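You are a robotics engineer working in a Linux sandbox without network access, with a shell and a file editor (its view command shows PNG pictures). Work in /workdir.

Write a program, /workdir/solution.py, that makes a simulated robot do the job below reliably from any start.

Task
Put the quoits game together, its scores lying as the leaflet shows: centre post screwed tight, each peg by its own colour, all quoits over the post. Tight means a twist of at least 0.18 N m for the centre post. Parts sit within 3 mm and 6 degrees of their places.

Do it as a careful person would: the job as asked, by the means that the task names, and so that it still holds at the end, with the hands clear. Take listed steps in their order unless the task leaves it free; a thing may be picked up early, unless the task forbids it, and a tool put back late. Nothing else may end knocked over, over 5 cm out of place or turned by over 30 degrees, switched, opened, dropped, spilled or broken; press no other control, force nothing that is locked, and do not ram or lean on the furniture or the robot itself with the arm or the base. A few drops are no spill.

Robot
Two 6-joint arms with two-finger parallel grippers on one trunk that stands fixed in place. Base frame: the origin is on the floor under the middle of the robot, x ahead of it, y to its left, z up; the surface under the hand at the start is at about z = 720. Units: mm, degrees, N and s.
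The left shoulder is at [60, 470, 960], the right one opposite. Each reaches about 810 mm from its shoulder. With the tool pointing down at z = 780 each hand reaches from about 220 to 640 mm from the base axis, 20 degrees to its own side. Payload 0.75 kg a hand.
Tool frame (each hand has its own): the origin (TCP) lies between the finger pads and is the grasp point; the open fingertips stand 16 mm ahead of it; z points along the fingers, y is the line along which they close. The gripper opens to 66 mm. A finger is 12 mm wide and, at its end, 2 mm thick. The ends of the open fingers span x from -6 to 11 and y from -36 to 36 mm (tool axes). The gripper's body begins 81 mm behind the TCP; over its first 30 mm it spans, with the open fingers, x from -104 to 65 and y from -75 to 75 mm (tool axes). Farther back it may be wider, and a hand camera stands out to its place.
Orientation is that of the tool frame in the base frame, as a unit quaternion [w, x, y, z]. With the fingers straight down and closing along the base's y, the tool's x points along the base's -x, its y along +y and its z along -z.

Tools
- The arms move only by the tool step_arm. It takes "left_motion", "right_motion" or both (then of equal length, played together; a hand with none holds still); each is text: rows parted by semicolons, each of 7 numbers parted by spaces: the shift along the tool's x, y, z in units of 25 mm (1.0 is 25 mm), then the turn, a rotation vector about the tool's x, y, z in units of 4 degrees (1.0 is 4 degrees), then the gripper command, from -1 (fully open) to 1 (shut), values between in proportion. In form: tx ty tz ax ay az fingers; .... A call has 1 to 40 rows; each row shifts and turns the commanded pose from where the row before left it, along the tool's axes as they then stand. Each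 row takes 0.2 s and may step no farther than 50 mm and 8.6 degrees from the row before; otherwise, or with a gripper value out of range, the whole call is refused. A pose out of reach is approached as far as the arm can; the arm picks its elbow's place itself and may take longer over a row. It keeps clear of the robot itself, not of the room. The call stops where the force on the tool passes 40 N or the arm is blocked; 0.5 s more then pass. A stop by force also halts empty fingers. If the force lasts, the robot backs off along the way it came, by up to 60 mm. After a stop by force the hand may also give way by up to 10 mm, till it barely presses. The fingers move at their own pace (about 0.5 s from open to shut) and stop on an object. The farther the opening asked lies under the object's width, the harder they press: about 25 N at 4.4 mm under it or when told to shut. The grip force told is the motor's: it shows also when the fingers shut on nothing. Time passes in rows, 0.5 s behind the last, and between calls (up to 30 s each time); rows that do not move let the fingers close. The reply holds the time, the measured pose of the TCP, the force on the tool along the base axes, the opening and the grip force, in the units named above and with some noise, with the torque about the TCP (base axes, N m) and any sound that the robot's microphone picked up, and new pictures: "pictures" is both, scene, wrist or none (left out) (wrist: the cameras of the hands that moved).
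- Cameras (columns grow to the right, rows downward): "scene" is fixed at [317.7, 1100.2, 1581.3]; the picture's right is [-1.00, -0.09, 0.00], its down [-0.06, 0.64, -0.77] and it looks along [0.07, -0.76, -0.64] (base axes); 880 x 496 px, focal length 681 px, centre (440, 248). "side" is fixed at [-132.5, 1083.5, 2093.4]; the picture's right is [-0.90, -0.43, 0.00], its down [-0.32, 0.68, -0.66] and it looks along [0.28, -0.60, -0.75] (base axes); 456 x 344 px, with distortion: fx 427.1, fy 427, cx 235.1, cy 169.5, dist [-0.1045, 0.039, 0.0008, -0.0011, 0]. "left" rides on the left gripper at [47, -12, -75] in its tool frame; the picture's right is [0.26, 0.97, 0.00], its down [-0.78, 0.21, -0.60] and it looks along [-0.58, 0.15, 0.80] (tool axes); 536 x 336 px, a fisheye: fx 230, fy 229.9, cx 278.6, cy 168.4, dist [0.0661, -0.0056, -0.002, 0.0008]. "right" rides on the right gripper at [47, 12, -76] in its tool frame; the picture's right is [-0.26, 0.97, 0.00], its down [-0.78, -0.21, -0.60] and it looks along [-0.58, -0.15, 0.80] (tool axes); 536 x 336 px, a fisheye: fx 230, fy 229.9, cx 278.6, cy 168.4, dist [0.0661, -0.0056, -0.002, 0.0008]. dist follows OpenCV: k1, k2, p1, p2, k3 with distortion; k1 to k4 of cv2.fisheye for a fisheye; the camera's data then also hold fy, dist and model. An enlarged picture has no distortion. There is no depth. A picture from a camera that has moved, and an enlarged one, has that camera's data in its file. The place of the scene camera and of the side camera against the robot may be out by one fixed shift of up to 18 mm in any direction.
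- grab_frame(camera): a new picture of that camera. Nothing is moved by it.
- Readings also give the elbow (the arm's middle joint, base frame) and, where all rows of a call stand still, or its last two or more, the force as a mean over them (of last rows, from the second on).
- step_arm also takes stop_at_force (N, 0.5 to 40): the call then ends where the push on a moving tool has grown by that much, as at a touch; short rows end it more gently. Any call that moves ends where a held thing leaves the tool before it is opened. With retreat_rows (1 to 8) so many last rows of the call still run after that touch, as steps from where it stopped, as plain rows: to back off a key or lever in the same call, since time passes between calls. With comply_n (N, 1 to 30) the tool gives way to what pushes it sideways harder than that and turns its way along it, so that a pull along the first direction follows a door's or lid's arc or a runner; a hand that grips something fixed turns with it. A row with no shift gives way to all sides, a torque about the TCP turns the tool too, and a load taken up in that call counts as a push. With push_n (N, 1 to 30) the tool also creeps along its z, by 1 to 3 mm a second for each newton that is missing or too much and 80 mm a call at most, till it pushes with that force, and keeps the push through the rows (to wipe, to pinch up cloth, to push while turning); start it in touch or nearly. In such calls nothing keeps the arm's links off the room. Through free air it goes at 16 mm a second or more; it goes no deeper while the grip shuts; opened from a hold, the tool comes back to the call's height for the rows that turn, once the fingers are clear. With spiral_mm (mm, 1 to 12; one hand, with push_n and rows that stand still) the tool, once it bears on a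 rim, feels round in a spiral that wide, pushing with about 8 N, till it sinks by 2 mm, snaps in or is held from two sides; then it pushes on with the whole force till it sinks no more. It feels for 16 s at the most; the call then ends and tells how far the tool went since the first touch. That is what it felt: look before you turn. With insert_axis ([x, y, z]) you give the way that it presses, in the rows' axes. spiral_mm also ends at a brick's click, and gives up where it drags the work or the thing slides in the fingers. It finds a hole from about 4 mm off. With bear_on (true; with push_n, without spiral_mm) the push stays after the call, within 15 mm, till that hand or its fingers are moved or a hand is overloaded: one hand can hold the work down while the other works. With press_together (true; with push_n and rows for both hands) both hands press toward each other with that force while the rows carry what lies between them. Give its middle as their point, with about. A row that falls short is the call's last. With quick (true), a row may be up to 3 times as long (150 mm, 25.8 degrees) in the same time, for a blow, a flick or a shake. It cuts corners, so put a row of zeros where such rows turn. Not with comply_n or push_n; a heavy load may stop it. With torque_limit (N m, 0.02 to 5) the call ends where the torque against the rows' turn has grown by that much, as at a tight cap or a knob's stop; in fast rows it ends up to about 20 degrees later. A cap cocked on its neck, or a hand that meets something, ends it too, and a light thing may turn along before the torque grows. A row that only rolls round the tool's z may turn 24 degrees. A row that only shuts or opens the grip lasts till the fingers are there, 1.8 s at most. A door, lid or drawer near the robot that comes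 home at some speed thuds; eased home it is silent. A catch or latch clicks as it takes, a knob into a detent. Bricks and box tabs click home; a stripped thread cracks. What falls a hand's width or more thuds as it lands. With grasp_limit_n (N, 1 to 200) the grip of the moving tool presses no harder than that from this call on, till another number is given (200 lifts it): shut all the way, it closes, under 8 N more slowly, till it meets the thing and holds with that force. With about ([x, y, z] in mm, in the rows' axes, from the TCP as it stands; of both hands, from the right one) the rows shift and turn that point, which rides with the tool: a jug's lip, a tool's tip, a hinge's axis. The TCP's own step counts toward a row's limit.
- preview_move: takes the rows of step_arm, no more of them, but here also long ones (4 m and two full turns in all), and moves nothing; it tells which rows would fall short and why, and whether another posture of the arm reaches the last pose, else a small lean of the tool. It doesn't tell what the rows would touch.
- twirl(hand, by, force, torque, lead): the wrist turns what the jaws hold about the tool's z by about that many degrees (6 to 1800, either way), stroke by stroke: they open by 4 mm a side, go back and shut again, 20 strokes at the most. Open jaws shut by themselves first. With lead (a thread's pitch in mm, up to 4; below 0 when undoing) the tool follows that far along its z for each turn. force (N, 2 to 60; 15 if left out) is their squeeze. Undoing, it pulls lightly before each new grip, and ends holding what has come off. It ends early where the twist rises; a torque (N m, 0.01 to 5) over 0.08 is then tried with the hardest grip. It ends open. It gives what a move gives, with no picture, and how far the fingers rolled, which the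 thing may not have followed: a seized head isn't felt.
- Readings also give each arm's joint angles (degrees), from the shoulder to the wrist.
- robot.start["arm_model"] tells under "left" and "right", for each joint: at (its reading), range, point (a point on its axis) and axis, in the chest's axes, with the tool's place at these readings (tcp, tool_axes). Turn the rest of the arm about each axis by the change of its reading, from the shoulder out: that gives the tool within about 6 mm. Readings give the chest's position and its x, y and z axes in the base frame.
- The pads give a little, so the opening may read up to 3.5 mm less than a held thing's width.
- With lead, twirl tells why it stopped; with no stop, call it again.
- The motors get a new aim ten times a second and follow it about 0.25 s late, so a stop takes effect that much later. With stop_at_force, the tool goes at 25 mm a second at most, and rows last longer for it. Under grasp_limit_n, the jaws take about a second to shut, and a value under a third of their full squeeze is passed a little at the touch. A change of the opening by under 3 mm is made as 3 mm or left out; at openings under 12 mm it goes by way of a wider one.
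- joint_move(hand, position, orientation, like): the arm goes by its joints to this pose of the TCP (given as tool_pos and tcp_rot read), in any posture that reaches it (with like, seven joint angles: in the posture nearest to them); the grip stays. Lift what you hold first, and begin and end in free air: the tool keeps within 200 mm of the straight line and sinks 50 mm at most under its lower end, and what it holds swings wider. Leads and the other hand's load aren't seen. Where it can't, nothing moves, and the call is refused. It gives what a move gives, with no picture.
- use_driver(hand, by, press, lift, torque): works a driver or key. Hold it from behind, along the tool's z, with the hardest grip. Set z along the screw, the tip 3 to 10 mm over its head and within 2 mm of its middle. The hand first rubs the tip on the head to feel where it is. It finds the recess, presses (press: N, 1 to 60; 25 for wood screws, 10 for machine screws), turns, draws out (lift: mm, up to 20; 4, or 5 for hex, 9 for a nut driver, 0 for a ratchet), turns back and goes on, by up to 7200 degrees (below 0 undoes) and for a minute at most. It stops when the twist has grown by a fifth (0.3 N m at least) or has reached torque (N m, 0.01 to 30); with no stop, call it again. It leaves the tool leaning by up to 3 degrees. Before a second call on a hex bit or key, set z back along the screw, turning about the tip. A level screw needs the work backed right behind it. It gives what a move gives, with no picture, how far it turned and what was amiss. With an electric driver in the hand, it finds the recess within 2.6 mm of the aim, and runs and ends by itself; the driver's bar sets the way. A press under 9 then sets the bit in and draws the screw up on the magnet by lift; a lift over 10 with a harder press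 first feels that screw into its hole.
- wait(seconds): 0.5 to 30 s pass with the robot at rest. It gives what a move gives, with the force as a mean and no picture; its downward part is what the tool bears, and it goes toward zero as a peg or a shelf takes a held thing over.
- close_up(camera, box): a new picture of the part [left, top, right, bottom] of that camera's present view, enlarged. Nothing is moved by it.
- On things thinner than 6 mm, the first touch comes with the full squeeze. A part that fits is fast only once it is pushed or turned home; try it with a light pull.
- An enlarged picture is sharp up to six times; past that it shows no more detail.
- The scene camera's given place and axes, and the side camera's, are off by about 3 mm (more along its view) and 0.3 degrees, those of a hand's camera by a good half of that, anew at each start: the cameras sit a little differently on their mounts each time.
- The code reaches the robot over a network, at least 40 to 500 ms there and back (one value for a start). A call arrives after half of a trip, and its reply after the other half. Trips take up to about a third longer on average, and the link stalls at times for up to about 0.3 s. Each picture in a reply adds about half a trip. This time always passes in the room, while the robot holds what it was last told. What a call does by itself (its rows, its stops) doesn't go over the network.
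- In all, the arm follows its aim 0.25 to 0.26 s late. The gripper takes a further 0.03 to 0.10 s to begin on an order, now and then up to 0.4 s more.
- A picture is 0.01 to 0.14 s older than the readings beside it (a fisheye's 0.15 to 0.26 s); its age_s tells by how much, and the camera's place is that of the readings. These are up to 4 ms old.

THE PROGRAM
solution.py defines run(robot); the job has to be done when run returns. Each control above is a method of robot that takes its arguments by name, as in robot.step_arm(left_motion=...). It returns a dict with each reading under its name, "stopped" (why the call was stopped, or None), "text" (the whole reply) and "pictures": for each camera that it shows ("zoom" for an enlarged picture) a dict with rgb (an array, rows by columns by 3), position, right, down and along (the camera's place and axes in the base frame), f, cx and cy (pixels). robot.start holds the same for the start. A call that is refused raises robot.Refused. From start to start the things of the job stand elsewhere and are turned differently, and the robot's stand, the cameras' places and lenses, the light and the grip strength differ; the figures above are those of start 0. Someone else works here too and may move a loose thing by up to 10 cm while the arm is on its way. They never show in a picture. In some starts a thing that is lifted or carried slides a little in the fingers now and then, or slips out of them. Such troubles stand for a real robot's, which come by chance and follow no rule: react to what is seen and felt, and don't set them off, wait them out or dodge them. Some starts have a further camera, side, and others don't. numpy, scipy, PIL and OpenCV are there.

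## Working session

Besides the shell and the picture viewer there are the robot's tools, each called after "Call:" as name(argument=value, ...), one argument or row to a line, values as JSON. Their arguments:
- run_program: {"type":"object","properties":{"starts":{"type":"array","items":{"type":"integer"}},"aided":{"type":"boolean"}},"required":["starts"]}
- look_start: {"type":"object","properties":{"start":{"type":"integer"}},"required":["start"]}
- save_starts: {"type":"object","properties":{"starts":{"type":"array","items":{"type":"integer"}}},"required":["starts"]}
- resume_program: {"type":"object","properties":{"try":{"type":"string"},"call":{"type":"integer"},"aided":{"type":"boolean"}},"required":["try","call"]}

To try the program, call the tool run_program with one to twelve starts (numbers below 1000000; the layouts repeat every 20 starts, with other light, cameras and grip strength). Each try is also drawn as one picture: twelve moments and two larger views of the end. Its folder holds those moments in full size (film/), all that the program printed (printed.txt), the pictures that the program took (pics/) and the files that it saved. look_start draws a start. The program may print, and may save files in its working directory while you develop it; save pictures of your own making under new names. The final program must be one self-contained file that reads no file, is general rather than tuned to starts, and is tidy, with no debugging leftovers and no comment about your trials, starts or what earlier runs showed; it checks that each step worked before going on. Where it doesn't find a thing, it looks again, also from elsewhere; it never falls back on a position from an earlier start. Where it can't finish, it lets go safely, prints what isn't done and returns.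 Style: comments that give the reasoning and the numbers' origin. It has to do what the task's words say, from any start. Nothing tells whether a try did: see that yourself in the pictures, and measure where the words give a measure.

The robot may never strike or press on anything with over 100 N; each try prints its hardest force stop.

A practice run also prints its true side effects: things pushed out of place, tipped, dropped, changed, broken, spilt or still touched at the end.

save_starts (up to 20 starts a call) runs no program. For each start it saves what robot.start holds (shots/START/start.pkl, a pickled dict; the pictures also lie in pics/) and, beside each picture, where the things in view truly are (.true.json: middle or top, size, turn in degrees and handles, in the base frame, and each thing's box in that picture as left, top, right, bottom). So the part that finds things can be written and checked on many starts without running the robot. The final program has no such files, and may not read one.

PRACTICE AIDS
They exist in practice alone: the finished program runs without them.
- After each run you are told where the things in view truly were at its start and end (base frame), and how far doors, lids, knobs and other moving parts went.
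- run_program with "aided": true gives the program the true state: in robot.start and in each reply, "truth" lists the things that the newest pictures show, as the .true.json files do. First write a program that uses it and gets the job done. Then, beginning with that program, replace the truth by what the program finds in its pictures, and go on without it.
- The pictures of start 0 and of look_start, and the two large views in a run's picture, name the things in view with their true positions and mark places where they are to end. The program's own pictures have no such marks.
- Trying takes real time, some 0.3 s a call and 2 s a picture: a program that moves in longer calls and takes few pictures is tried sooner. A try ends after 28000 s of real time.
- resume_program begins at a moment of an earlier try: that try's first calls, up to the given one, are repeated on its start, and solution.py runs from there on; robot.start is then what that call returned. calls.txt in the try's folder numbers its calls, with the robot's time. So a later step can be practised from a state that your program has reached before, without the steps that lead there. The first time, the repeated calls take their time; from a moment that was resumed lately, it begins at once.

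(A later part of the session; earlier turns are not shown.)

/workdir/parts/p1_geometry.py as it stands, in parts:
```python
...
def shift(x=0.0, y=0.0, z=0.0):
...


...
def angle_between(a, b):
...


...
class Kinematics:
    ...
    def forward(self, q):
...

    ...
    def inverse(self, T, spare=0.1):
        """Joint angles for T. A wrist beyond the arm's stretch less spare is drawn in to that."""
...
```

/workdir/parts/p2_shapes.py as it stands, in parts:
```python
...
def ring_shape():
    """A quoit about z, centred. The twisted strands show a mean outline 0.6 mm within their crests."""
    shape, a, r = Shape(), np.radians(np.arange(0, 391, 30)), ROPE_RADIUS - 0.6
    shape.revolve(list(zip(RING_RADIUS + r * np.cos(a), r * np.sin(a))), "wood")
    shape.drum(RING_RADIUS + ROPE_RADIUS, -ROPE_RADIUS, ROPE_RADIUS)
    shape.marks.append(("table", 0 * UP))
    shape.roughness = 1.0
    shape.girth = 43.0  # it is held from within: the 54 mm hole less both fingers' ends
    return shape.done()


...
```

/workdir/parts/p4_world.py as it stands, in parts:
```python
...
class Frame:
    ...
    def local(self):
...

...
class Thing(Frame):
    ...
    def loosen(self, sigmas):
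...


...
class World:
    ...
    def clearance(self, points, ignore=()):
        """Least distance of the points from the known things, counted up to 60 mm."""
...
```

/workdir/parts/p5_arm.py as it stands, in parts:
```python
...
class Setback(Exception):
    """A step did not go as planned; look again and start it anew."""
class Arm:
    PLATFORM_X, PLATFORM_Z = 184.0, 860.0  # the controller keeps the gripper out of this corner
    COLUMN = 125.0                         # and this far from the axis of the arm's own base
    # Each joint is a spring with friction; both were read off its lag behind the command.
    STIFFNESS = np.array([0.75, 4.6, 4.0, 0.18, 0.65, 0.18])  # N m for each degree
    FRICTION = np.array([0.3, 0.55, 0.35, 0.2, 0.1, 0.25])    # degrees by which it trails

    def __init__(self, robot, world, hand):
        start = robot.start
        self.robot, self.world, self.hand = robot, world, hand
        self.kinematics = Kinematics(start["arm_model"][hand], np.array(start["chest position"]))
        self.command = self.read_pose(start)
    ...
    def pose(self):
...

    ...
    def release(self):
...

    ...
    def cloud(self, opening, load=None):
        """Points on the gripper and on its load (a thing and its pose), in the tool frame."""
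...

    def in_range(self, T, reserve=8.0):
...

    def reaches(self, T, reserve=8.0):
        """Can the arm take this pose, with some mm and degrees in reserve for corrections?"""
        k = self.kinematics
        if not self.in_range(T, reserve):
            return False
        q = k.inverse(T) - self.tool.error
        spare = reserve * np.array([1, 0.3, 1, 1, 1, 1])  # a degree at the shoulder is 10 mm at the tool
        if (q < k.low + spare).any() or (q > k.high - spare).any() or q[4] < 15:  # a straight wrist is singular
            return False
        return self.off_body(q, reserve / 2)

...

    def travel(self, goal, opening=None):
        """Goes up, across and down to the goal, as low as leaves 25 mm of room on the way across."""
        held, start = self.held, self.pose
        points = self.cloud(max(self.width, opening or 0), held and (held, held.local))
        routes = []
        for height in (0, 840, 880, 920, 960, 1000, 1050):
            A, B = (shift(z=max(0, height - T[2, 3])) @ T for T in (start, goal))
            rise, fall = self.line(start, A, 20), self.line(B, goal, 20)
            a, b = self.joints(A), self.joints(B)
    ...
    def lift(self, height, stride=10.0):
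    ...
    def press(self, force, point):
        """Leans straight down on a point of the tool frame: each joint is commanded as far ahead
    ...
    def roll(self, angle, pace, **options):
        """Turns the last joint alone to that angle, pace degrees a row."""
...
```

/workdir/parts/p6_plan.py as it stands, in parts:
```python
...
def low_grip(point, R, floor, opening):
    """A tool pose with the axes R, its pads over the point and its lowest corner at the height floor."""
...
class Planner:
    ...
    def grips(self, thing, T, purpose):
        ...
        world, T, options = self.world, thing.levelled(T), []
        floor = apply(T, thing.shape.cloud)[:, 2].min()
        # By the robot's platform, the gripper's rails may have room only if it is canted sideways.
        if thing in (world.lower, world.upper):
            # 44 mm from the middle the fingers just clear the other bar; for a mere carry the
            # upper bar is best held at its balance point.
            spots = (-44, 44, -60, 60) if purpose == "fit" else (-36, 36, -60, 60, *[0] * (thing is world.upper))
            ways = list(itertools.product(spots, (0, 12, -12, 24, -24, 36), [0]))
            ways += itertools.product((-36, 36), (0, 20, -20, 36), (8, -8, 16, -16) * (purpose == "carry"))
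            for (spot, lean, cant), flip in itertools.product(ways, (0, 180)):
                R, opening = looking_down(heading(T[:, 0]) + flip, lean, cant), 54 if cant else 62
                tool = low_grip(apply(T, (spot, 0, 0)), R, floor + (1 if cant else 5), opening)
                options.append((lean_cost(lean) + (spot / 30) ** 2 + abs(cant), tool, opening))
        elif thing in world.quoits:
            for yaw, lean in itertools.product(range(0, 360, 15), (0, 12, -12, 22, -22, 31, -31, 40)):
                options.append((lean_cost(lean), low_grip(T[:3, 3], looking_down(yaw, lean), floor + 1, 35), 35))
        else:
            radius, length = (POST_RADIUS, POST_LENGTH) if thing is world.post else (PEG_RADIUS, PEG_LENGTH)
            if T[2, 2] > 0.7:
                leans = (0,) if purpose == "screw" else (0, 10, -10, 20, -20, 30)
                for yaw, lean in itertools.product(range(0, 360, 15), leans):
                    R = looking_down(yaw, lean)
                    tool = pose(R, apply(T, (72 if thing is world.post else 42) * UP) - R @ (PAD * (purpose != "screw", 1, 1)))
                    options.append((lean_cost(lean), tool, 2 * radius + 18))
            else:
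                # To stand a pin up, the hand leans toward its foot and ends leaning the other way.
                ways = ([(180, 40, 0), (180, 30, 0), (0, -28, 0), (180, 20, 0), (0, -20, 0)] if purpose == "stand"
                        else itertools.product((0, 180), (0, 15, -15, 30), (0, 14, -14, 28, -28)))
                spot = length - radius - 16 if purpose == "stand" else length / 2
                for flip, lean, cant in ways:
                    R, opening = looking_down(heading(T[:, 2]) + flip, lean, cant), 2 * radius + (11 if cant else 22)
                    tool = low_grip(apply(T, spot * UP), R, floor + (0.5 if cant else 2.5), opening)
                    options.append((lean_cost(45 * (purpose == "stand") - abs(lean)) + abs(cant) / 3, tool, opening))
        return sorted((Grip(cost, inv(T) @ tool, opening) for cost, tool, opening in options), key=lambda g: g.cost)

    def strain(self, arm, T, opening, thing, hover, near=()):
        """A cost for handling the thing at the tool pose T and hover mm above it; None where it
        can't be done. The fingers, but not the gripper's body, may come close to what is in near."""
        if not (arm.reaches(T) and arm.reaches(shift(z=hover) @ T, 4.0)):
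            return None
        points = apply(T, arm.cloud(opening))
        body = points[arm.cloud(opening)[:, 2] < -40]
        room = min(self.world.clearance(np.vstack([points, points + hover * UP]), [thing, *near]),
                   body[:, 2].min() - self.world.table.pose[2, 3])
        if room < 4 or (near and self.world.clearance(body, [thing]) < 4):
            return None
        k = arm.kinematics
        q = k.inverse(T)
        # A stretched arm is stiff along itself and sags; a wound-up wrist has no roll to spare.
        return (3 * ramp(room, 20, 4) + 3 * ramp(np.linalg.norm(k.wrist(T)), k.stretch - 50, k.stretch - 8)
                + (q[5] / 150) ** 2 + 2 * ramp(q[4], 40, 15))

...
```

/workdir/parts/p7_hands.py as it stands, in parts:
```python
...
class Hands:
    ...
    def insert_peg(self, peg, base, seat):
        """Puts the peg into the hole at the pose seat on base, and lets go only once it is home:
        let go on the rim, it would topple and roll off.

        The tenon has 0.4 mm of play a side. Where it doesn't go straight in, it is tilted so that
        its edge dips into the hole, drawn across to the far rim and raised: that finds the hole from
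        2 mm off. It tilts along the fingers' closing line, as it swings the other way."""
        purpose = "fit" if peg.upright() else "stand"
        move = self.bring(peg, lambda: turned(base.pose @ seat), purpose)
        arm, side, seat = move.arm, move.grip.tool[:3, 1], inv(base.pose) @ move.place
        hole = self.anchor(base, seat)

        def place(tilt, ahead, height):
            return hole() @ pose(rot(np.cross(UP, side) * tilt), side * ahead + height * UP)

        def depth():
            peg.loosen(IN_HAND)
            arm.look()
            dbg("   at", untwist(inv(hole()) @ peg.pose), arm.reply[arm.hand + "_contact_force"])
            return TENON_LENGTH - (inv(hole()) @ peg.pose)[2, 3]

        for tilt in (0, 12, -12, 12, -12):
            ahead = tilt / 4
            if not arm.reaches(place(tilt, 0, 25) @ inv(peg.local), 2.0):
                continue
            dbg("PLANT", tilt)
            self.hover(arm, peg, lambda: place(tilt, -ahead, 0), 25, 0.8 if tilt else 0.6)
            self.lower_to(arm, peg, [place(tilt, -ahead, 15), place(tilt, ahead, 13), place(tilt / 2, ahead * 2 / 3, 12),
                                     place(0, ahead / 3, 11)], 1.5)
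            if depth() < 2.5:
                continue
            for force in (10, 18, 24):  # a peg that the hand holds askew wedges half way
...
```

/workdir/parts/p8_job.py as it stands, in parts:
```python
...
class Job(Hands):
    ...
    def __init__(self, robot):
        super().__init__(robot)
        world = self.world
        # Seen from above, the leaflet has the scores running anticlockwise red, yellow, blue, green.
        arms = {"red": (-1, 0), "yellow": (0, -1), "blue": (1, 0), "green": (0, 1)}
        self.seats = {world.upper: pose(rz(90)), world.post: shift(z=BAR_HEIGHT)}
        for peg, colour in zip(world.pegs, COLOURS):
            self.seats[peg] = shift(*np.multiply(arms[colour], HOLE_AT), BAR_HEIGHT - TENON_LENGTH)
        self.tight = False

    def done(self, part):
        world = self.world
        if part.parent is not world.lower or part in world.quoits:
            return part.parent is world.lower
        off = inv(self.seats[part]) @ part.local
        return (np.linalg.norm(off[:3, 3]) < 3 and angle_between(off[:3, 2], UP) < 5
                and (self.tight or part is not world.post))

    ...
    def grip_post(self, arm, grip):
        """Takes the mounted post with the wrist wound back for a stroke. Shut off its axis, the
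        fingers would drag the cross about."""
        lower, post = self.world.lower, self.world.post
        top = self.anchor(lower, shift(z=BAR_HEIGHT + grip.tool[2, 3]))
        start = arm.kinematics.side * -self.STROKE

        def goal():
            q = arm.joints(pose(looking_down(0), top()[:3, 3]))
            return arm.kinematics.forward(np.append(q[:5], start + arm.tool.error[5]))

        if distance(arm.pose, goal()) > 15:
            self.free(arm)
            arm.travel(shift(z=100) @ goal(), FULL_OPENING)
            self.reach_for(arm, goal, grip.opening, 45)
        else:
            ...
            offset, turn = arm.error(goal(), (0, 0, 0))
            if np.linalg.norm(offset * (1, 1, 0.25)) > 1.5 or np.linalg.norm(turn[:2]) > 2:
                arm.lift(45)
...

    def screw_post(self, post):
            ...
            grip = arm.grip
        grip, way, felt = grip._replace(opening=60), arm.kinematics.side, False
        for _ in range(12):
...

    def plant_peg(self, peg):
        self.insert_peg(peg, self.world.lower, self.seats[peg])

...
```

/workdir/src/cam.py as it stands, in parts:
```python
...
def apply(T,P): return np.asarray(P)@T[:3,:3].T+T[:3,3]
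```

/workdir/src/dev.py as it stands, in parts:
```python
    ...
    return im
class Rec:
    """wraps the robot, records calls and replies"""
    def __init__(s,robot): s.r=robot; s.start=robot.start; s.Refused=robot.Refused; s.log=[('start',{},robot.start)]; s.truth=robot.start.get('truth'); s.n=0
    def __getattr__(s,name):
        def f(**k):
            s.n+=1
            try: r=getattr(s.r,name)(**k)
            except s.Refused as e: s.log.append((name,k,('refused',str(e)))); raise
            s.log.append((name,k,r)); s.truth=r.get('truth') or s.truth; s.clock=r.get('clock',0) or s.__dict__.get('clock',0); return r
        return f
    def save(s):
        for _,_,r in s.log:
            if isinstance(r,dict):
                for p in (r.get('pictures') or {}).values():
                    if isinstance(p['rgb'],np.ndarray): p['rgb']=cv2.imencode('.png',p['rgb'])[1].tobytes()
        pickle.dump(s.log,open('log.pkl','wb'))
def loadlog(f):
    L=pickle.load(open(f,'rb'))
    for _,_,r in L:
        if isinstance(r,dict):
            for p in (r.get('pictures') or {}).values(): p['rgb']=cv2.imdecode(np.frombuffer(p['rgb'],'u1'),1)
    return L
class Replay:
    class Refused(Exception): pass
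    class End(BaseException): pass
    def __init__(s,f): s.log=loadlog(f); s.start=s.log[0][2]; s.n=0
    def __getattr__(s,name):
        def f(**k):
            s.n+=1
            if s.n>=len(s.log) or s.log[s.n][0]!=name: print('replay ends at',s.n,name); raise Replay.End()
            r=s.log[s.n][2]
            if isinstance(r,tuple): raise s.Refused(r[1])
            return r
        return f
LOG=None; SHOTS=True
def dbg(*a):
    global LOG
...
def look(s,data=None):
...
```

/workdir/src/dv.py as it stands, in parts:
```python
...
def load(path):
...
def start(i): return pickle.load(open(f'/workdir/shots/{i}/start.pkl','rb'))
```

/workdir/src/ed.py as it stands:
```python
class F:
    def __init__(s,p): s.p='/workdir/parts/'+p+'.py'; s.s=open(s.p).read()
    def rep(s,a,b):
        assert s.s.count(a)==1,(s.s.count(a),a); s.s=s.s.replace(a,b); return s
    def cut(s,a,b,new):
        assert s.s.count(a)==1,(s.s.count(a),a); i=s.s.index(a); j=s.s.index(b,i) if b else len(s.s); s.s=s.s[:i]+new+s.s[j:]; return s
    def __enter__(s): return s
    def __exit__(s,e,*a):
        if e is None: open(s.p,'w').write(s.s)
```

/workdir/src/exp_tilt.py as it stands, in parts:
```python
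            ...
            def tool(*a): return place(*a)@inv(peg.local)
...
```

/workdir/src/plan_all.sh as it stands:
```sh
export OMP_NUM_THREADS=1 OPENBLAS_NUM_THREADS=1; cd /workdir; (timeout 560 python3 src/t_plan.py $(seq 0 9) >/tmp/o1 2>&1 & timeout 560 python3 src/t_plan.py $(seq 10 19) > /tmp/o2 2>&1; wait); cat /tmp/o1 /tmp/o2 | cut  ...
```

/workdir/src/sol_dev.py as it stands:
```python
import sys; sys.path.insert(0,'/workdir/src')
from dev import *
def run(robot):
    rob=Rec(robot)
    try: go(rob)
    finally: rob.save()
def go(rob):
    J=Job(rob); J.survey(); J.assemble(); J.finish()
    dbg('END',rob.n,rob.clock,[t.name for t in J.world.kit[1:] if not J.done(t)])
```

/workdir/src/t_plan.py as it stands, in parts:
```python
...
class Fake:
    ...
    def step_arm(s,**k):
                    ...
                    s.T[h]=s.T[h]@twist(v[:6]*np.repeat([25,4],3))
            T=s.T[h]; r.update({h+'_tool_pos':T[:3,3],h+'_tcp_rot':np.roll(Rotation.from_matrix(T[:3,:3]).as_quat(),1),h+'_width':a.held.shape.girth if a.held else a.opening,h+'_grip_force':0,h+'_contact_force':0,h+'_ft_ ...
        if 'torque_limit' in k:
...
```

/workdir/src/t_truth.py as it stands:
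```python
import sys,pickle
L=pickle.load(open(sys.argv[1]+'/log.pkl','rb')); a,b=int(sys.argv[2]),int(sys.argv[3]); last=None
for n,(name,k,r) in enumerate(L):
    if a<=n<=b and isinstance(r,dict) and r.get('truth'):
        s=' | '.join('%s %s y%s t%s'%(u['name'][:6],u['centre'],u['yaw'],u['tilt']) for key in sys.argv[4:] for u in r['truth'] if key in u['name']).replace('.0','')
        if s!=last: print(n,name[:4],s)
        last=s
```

View /workdir/v/a.png

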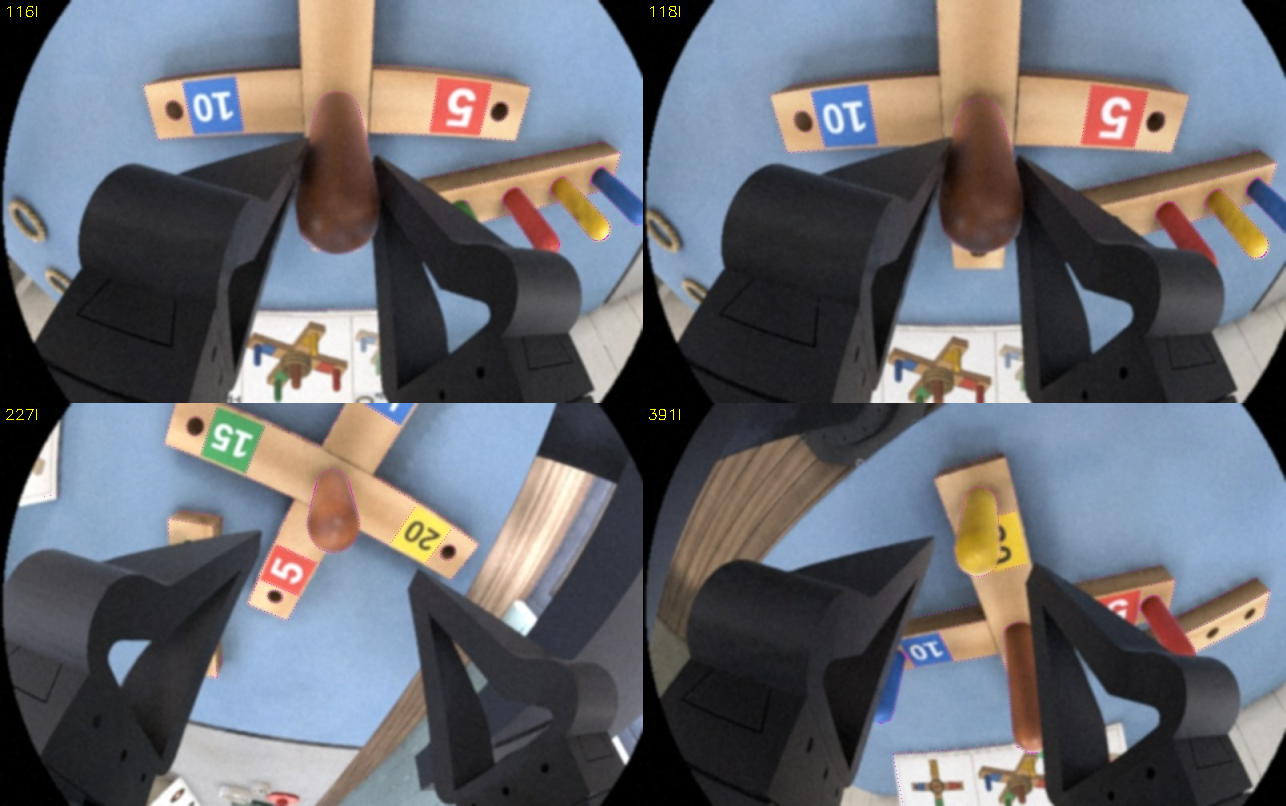

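```bash
cd /workdir && python3 src/t_truth.py runs/023_start0 244 266 "red q"; python3 src/t_truth.py runs/023_start0 292 307 "blue q"; python3 src/t_truth.py runs/023_start0 330 354 "green q"; python3 src/t_truth.py runs/023_start0 376 391 "yellow q"; sed -n '/STEP red/,/STEP green/p' runs/023_start0/dbg.txt | grep -v "look" | sed 's/  */ /g' | cut -c1-70
```

```text
244 step red qu [446, 334, 794] y-15 t1
246 step red qu [446, 335, 787] y-16 t1
248 step red qu [447, 338, 841] y-16 t11
250 step red qu [448, 338, 794] y-16 t12
252 step red qu [447, 340, 794] y-16 t12
254 step red qu [446, 334, 782] y-16 t0
256 step red qu [448, 332, 775] y-16 t4
260 step red qu [449, 333, 775] y-16 t4
261 step red qu [446, 333, 770] y-17 t0
292 grab blue q [385, 107, 796] y148 t1
293 step blue q [383, 106, 795] y148 t1
295 step blue q [384, 105, 785] y148 t2
297 step blue q [387, 101, 778] y147 t7
298 step blue q [386, 101, 778] y147 t7
299 step blue q [387, 101, 778] y147 t6
301 step blue q [388, 102, 778] y146 t6
302 step blue q [385, 105, 770] y146 t0
330 step green  [529, 189, 786] y-106 t1
332 step green  [527, 195, 834] y-105 t11
334 step green  [534, 191, 801] y-106 t12
336 step green  [530, 192, 794] y-107 t12
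338 step green  [532, 193, 795] y-106 t12
340 step green  [531, 193, 794] y-106 t12
342 step green  [529, 190, 782] y-106 t0
344 step green  [532, 187, 776] y-108 t5
345 step green  [532, 187, 774] y-108 t5
348 step green  [531, 189, 770] y-108 t3
349 step green  [530, 190, 770] y-108 t0
376 grab yellow [300, 250, 795] y-133 t2
377 step yellow [300, 250, 796] y-133 t2
379 step yellow [301, 249, 785] y-133 t2
381 step yellow [303, 246, 775] y-132 t5
382 step yellow [303, 245, 775] y-131 t5
383 step yellow [303, 245, 774] y-131 t5
386 step yellow [302, 246, 770] y-129 t3
STEP red peg call 227 clock 414.7
TAKE red peg left 0.0 [ -0. -2.5 50. -127.28 -127.28 0. ] [ 14.47 39.3
 err [-0.54 0.08 0.11] [ 0.15 -0.04 0. ]
 err [-0.28 -0.24 0.36] [ 0.04 -0. 0.48]
 err [ 0.09 -1.05 0.78] [-0.04 -0.08 -0.34]
closed 18.6 25.0 None
in hand [-0.21 -0.1 -0.07 -0.42 0.17 -0. ] 18.7
PLANT 0
 err [-0.62 -0.72 -1.46] [-0.04 0.13 -0.18]
 err [-0.62 0.06 0.7 ] [ 0.23 -0.09 -0.17]
 at [ 0.88 0.24 17.77 1.67 0.17 -0.2 ] [-4.0, 3.0, 9.9]
PLANT 12
 err [-1.47 1.42 0.12] [ 0.28 0.1 -0.02]
 err [-0.08 0.46 -0.03] [ 0.2 0.35 -0.01]
 at [-1.38 -0.94 12.81 0.46 1.22 -0.32] [-4.1, 2.1, 0.7]
 at [-0.66 0.37 6.17 4.73 -0.83 -0.18] [-1.0, 0.2, 10.0]
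 at [-0.49 -0.26 0.76 0.82 0.04 0.07] [-1.7, 0.8, 6.7]
seated red peg [ -0.27 -0.17 -0.27 -0.42 -0.18 -179.89] 0
STEP blue peg call 266 clock 480.2
TAKE blue peg left 0.0 [ 0.65 2.41 50. 109.58 -142.8 -0. ] [ 1.34 37.1
 err [-2.57 0.1 0.04] [ 0.29 0.37 -0.09]
 err [1.36 1.68 2.24] [ 0.25 -0.27 -0.18]
 err [-1.54 -0.84 -1.61] [-0.02 0.26 -0.15]
 err [-0.89 -0.4 -0.54] [-0.19 0.22 0.32]
 err [2.56 0.88 2.09] [ 0.12 -0.69 0.07]
closed 18.6 24.5 None
in hand [-0.09 0.12 0.38 1.22 0.05 0.01] 18.6
PLANT 0
 err [-1.86 0.22 -0.84] [-0.3 -0.13 -0.25]
 err [1.35 0.21 1.46] [ 0.19 -0.13 0.18]
 err [-0.44 0.61 -0.79] [-0.11 -0.13 0.1 ]
 err [-1.42 -0.45 -1.22] [-0.02 0.02 0.07]
 err [-0.15 -0.03 -0.08] [-0.09 -0.16 -0.25]
 at [ 1.09 -1.44 14.22 -2. 0.03 -0.26] [-2.8, 2.4, 2.7]
 at [ 0.14 -1.1 9.42 -5.79 3.15 -0.26] [1.1, 0.4, 11.0]
 at [ 0.06 -0.64 -0.44 -2.34 0.39 0.1 ] [-2.1, 2.5, 16.5]
seated blue peg [ -0.09 -0.07 -0.74 -1.08 0.13 -15.01] 0
STEP green peg call 307 clock 545.8
```

```bash
cd /workdir && python3 - <<'E'
import sys; sys.path.insert(0,'src')
from ed import F
with F('p2_shapes') as f:
    f.rep("shape.girth = 43.0","shape.girth = 41.0")
with F('p5_arm') as f:
    f.cut("    PLATFORM_X, PLATFORM_Z =","    # Each joint","""    PLATFORM_X, PLATFORM_Z = 174.0, 824.0  # front edge and top of the plate that the arms stand on
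    COLUMN = 125.0                         # the controller keeps this far from the arm's own base
""")
    f.cut("    def reaches(","    def travel(",'''    def reaches(self, T, opening, reserve=8.0):
        """Can the arm take this pose, with some mm and degrees in reserve for corrections?"""
        k = self.kinematics
        if not self.in_range(T, reserve):
            return False
        q = k.inverse(T)
        read = q - self.tool.error
        spare = reserve * np.array([1, 0.3, 1, 1, 1, 1])  # a degree at the shoulder is 10 mm at the tool
        if (read < k.low + spare).any() or (read > k.high - spare).any() or read[4] < 15:  # a straight wrist is singular
            return False
        return self.off_body(q, self.cloud(opening)) > reserve / 2

    def off_body(self, q, points):
        """Clearance of points of the tool frame from the robot itself, both truly and by the
        readings, which the controller goes by."""
        points = np.vstack([apply(self.kinematics.forward(q - error), points) for error in (0, self.tool.error)])
        return min(np.maximum(points[:, 0] - self.PLATFORM_X, points[:, 2] - self.PLATFORM_Z).min(),
                   np.linalg.norm((points - self.kinematics.shoulder)[:, :2], axis=1).min() - self.COLUMN)

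    def room(self, path, points):
        """Least clearance along a path, from the things, the table and the robot itself."""
        least, table = 60.0, self.world.table.pose[2, 3]
        for q in path:
            read = q - self.tool.error
            if (read < self.kinematics.low).any() or (read > self.kinematics.high).any():
                return -1.0
            there = apply(self.kinematics.forward(q), points)
            least = min(least, there[:, 2].min() - table, self.world.clearance(there, [self.held]), self.off_body(q, points))
        return least

''')
with F('p6_plan') as f:
    f.rep("(8, -8, 16, -16) * (purpose","(8, -8, 15, -15, 21, -21) * (purpose")
    f.rep("""                tool = low_grip(apply(T, (spot, 0, 0)), R, floor + (1 if cant else 5), opening)
""","""                tool = low_grip(apply(T, (spot, 0, 0)), R, floor + (1 if cant else 5), BAR_WIDTH)
""")
    f.rep("floor + 1, 35), 35))","floor + 1, 33), 33))")
    f.rep("(0, 14, -14, 28, -28))","(0, 14, -14, 26, -26, 36, -36))")
    f.rep("floor + (0.5 if cant else 2.5), opening)","floor + (1 if cant else 2.5), 2 * radius)")
    f.rep("arm.reaches(T) and arm.reaches(shift(z=hover) @ T, 4.0)","arm.reaches(T, opening) and arm.reaches(shift(z=hover) @ T, opening, 4.0)")
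with F('p7_hands') as f:
    f.rep("for tilt in (0, 12, -12, 12, -12):","for tilt in (12, -12, 0, 12, -12, 0):")
    f.rep("@ inv(peg.local), 2.0)","@ inv(peg.local), arm.width, 2.0)")
    f.rep("""The tenon has 0.4 mm of play a side. Where it doesn't go straight in, it is tilted so that
        its edge dips into the hole, drawn across to the far rim and raised: that finds the hole from
        2 mm off.""","""The tenon has 0.4 mm of play a side, less than the arm can hold to. So the peg is tilted till
        its edge dips into the hole, drawn across to the far rim and raised: that finds the hole from
        2 mm off.""")
with F('p8_job') as f:
    f.rep("""        return (np.linalg.norm(off[:3, 3]) < 3 and angle_between(off[:3, 2], UP) < 5
""","""        return (off[2, 3] < 5 and angle_between(off[:3, 2], UP) < 8
""")
    f.rep("offset * (1, 1, 0.25)) > 1.5 or","offset * (1, 1, 0.2)) > 2.3 or")
    f.cut("        grip, way, felt =","    def plant_peg",'''        grip = grip._replace(opening=60)
        for _ in range(12):
            if not arm.grip:
                self.grip_post(arm, grip)
            arm.grip = grip
            arm.press(15, (0, 0, 0))
            stopped = arm.roll(self.STROKE * arm.kinematics.side, 8, torque_limit=0.12)
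            dbg("stroke", arm.tool.q[5], stopped and stopped[:60], arm.reply[arm.hand + "_ft_torque"], arm.width, post.local[2, 3])
            if stopped and "torque" not in stopped:
                raise Setback("the %s arm stopped: %s" % (arm.hand, stopped))
            if stopped:  # the wrist overruns a stop and swings back, which slackens the post again
                arm.press(15, (0, 0, 0))
                loaded = self.wind(arm)
            arm.press(0, (0, 0, 0))
            arm.release()
            if stopped:
                arm.roll(arm.aim[5] - 25 * arm.kinematics.side, 8)
                self.tight = loaded - self.wind(arm) > self.TIGHT  # less the wrist's own friction
                if self.tight:
                    lower.loosen(NUDGED)
                    post.loosen((0.3, 0.3, 2, 0.5, 0.5, 0))
                    arm.lift(70)
                    return arm.look()
        raise Setback("the post doesn't get tight")

    @staticmethod
    def wind(arm):
        """Rolls clockwise in slow steps. Returns the mean twist read, once the slack is taken up."""
        twists = []
        for angle in (8, 3, 3, 3, 3):
            arm.roll(arm.aim[5] + angle * arm.kinematics.side, 2)
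            twists.append(arm.reply[arm.hand + "_ft_torque"][2])
            dbg("  wind", twists[-1], (arm.aim - arm.tool.q)[5], arm.reply[arm.hand + "_contact_force"], arm.width)
        return np.mean(twists[1:])

''')
s=open('src/dev.py').read()
a=s.index('class Rec:'); b=s.index('class Replay:')
s=s[:a]+'''class Rec:
    """wraps the robot, records calls and replies"""
    def __init__(s,robot):
        s.r=robot; s.start=robot.start; s.Refused=robot.Refused; s.truth=robot.start.get('truth'); s.n=0; s.clock=0
        s.f=None if isinstance(robot,Replay) else open('log.pkl','wb'); s.put('start',{},robot.start)
    def put(s,name,k,r):
        if not s.f: return
        if isinstance(r,dict): r=dict(r,pictures={c:dict(p,rgb=cv2.imencode('.png',p['rgb'])[1].tobytes()) for c,p in (r.get('pictures') or {}).items()})
        pickle.dump((name,k,r),s.f); s.f.flush()
    def __getattr__(s,name):
        def f(**k):
            s.n+=1
            try: r=getattr(s.r,name)(**k)
            except s.Refused as e: s.put(name,k,('refused',str(e))); raise
            s.put(name,k,r); s.truth=r.get('truth') or s.truth; s.clock=r.get('clock',0) or s.clock
            snd=[l for l in r.get('text','').split('\\n') if 'sound' in l or 'heard' in l or 'microphone' in l]
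            if snd: dbg('SOUND',s.n,*snd)
            return r
        return f
    def save(s): pass
def rawlog(f):
    L=[]
    with open(f,'rb') as h:
        while True:
            try: e=pickle.load(h)
            except Exception: return L
            if isinstance(e,list): return e
            L.append(e)
def loadlog(f):
    L=rawlog(f)
    for _,_,r in L:
        if isinstance(r,dict):
            for p in (r.get('pictures') or {}).values(): p['rgb']=cv2.imdecode(np.frombuffer(p['rgb'],'u1'),1)
    return L
'''+s[b:]
open('src/dev.py','w').write(s)
E
sed -i "s#L=pickle.load(open(sys.argv\[1\]+'/log.pkl','rb'))#L=rawlog(sys.argv[1]+'/log.pkl')#" src/t_roll.py src/t_truth.py; sed -i "1s#.*#import sys; sys.path.insert(0,'/workdir/src')\nfrom dev import *#" src/t_truth.py
cp src/sol_dev.py solution.py; df -h /workdir | tail -1; du -sh runs/023_start0; bash src/plan_all.sh
```

```text
/dev/vda        252G  2.2G   79G   3% /
181M	runs/023_start0
0 6s 1195 calls 7859 rows site(1 409,200 -179) low/l1 >409,200 site(0 409,200 -179) upp/l7 cen/l1 >359,450 cen/l0 !!the post doesn't get tight UNDONE
1 7s 1196 calls 7865 rows site(1 409,160 -75) low/l2 >409,160 site(0 409,160 -75) upp/l7 cen/l1 >330,209 cen/l0 !!the post doesn't get tight UNDONE
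2 7s 1198 calls 7889 rows site(1 349,80 -44) low/l1 >349,80 site(0 349,80 -44) upp/l5 cen/l1 >329,240 cen/l0 !!the post doesn't get tight UNDONE
3 8s 1241 calls 8082 rows site(1 349,79 -44) cen/l0 >375,295 low/l5 >349,79 site(0 349,79 -44) upp/r3 cen/l0 >415,344 cen/l0 >329,299 cen/l0 !!the post doesn't get tight UNDONE
4 9s 1219 calls 7982 rows site(1 350,119 -44) low/l1 >350,119 site(0 350,119 -44) upp/r5 cen/l0 >315,244 cen/l0 >360,299 cen/l0 !!the post doesn't get tight UNDONE
5 9s 1242 calls 8116 rows site(1 409,159 0) q/r0 >360,-179 low/l1 >409,159 site(0 409,159 0) upp/r9 >269,-60 upp/l3 cen/l1 >329,389 cen/l0 !!the post doesn't get tight UNDONE
6 5s 1175 calls 7786 rows site(0 384,50 38) upp/r5 cen/l0 >389,330 cen/l0 !!the post doesn't get tight UNDONE
7 21s 1265 calls 8276 rows site(1 349,79 -135) upp/r0 >389,-120 low/l1 >349,79 site(0 349,79 -135) upp/r0 >329,-90 upp/l3 cen/l5 >300,411 cen/l0 >329,329 cen/l0 !!the post doesn't get tight UNDONE
8 8s 1196 calls 7830 rows site(1 349,99 -30) low/l1 >349,99 site(0 349,99 -30) upp/l7 cen/l0 >359,269 cen/l0 !!the post doesn't get tight UNDONE
9 7s 1240 calls 8093 rows site(1 410,239 44) cen/l0 >494,64 low/l2 >410,239 site(0 410,239 44) upp/r11 >419,-89 upp/l5 cen/l1 >450,59 cen/l0 !!the post doesn't get tight UNDONE
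10 9s 1242 calls 8103 rows site(1 349,99 134) cen/l0 >394,344 low/l1 >349,99 site(0 349,99 134) upp/r5 cen/l0 >364,285 cen/l0 >389,359 cen/l0 !!the post doesn't get tight UNDONE
11 8s 1240 calls 8028 rows site(1 369,100 45) upp/l0 >449,420 low/l2 >369,100 site(0 369,100 45) upp/l2 cen/l0 >364,195 cen/l0 >329,240 cen/l0 !!the post doesn't get tight UNDONE
12 7s 1198 calls 7897 rows site(1 349,79 -44) low/l1 >349,79 site(0 349,79 -44) upp/r3 cen/l1 >389,329 cen/l0 !!the post doesn't get tight UNDONE
13 6s 1197 calls 7858 rows site(1 350,99 -44) low/l1 >350,99 site(0 350,99 -44) upp/r3 cen/l0 >330,329 cen/l0 !!the post doesn't get tight UNDONE
14 6s 1197 calls 7909 rows site(1 329,79 135) low/l1 >329,79 site(0 329,79 135) upp/r3 cen/l0 >329,389 cen/l0 !!the post doesn't get tight UNDONE
15 9s 1242 calls 8139 rows site(1 389,60 89) cen/l0 >329,231 low/r4 >389,60 site(0 389,60 89) upp/r3 cen/l0 >285,244 cen/l0 >299,210 cen/l0 !!the post doesn't get tight UNDONE
16 9s 1240 calls 8032 rows site(1 349,80 44) upp/l0 >539,180 low/l1 >349,80 site(0 349,80 44) upp/l3 cen/l0 >360,248 cen/l0 >329,300 cen/l0 !!the post doesn't get tight UNDONE
17 7s 1197 calls 7888 rows site(0 358,94 -123) upp/l4 cen/l1 >329,338 cen/l0 >389,360 cen/l0 !!the post doesn't get tight UNDONE
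18 7s 1198 calls 7901 rows site(1 369,100 -44) low/l1 >369,100 site(0 369,100 -44) upp/r7 cen/l1 >330,239 cen/l0 !!the post doesn't get tight UNDONE
19 9s 1218 calls 7939 rows site(1 349,59 134) low/l1 >349,59 site(0 349,59 134) upp/l8 cen/l0 >334,165 cen/l0 >329,239 cen/l0 !!the post doesn't get tight UNDONE
```

```bash
cd /workdir && python3 - <<'E'
import sys; sys.path.insert(0,'src')
from ed import F
with F('p8_job') as f:
    f.rep("        self.tight = False\n","        self.twists = []  # N m, as measured each time that the post turned no farther\n")
    f.rep("(self.tight or part is not world.post))","(part is not world.post or self.screwed()))\n\n    def screwed(self):\n        \"\"\"Tight, or at least as tight as the fingers get it in three goes.\"\"\"\n        return max(self.twists, default=0) > self.TIGHT or len(self.twists) >= 3")
    f.rep("""                self.tight = loaded - self.wind(arm) > self.TIGHT  # less the wrist's own friction
                if self.tight:
""","""                self.twists.append(loaded - self.wind(arm))  # less the wrist's own friction
                dbg("TWIST", self.twists[-1])
                if self.screwed():
""")
s=open('src/t_plan.py').read()
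s=s.replace("h+'_ft_torque':[0,0,0]","h+'_ft_torque':[0,0,.3*(a.opening==0)]")
open('src/t_plan.py','w').write(s)
E
bash src/plan_all.sh | sed 's/site(0.*cen\/[lr][0-9]*//; s/site(1.*) //' | cut -c1-220
```

```text
0 39s 365 calls 2120 rows low/l1 >409,200  red/l0 blu/l0 gre/l0 yel/l0 q/r0 >330,0 q/l0 q/r0 >360,-30 q/l1 q/r0 >390,-60 q/l2 ok
1 31s 366 calls 2126 rows low/l2 >409,160  red/l0 blu/l0 gre/l0 yel/l0 q/r0 >359,-29 q/l1 q/r2 >389,-59 q/l2 q/r0 >359,-59 q/l1 ok
2 13s 296 calls 1782 rows low/l1 >349,80  red/l0 blu/l0 gre/l0 yel/l0 q/r2 q/r2 q/r2 ok
3 14s 340 calls 1986 rows cen/l0 >375,295 low/l5 >349,79  red/l0 blu/l0 gre/l0 yel/l0 q/r2 q/r2 q/r2 ok
4 20s 318 calls 1885 rows low/l1 >350,119  red/l0 blu/l0 gre/l0 yel/l0 q/r2 q/r2 q/r7 ok
5 37s 390 calls 2276 rows q/r0 >360,-179 low/l1 >409,159  red/l0 blu/l0 gre/l0 yel/l0 q/r0 >300,0 q/l0 q/r0 >330,-29 q/l1 q/r7 ok
6 10s 274 calls 1672 rows  red/l0 blu/l0 gre/l0 yel/l2 q/r1 q/r2 q/r4 ok
7 41s 364 calls 2171 rows upp/r0 >389,-120 low/l1 >349,79  red/l0 blu/l0 gre/l0 yel/l0 q/r2 q/r7 q/r2 ok
8 13s 294 calls 1713 rows low/l1 >349,99  red/l0 blu/l0 gre/l0 yel/l0 q/r2 q/r2 q/r2 ok
9 54s 411 calls 2353 rows cen/l0 >494,64 low/l2 >410,239  red/l0 blu/l0 gre/l0 yel/l0 q/r0 >359,0 q/l0 q/r0 >359,-29 q/l1 q/r0 >389,-59 q/l2 ok
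10 13s 341 calls 1970 rows cen/l0 >394,344 low/l1 >349,99  red/l0 blu/l0 gre/l0 yel/l0 q/r2 q/r2 q/r2 ok
11 12s 338 calls 1909 rows upp/l0 >449,420 low/l2 >369,100  red/l0 blu/l0 gre/l0 yel/l0 q/r2 q/r2 q/r2 ok
12 12s 297 calls 1803 rows low/l1 >349,79  red/l0 blu/l0 gre/l0 yel/l0 q/r2 q/r2 q/r2 ok
13 11s 296 calls 1735 rows low/l1 >350,99  red/l0 blu/l0 gre/l0 yel/l0 q/r2 q/r2 q/r2 ok
14 13s 296 calls 1791 rows low/l1 >329,79  red/l0 blu/l0 gre/l0 yel/l0 q/r1 q/r1 q/r2 ok
15 16s 341 calls 2032 rows cen/l0 >329,231 low/r4 >389,60  red/l0 blu/l0 gre/l0 yel/l0 q/r2 q/r2 q/r2 ok
16 15s 338 calls 1924 rows upp/l0 >539,180 low/l1 >349,80  red/l0 blu/l0 gre/l0 yel/l0 q/r2 q/r2 q/r2 ok
17 13s 295 calls 1790 rows  red/l0 blu/l0 gre/l0 yel/l0 q/r2 q/r2 q/r2 ok
18 12s 297 calls 1767 rows low/l1 >369,100  red/l0 blu/l0 gre/l0 yel/l0 q/l2 q/r2 q/r2 ok
19 16s 316 calls 1827 rows low/l1 >349,59  red/l0 blu/l0 gre/l0 yel/l0 q/r1 q/r1 q/r2 ok
```

```bash
cd /workdir && sed -i '1s#.*#import os; os.environ["OMP_NUM_THREADS"]=os.environ["OPENBLAS_NUM_THREADS"]="1"\nimport sys; sys.path.insert(0,"/workdir/src")#' src/sol_dev.py && sed -i 's/^from dev import \*/from dev import *\ncv2.setNumThreads(1)/' src/sol_dev.py && cp src/sol_dev.py solution.py && cat solution.py
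```

```text
import os; os.environ["OMP_NUM_THREADS"]=os.environ["OPENBLAS_NUM_THREADS"]="1"
import sys; sys.path.insert(0,"/workdir/src")
from dev import *
cv2.setNumThreads(1)
def run(robot):
    rob=Rec(robot)
    try: go(rob)
    finally: rob.save()
def go(rob):
    J=Job(rob); J.survey(); J.assemble(); J.finish()
    dbg('END',rob.n,rob.clock,[t.name for t in J.world.kit[1:] if not J.done(t)])
```

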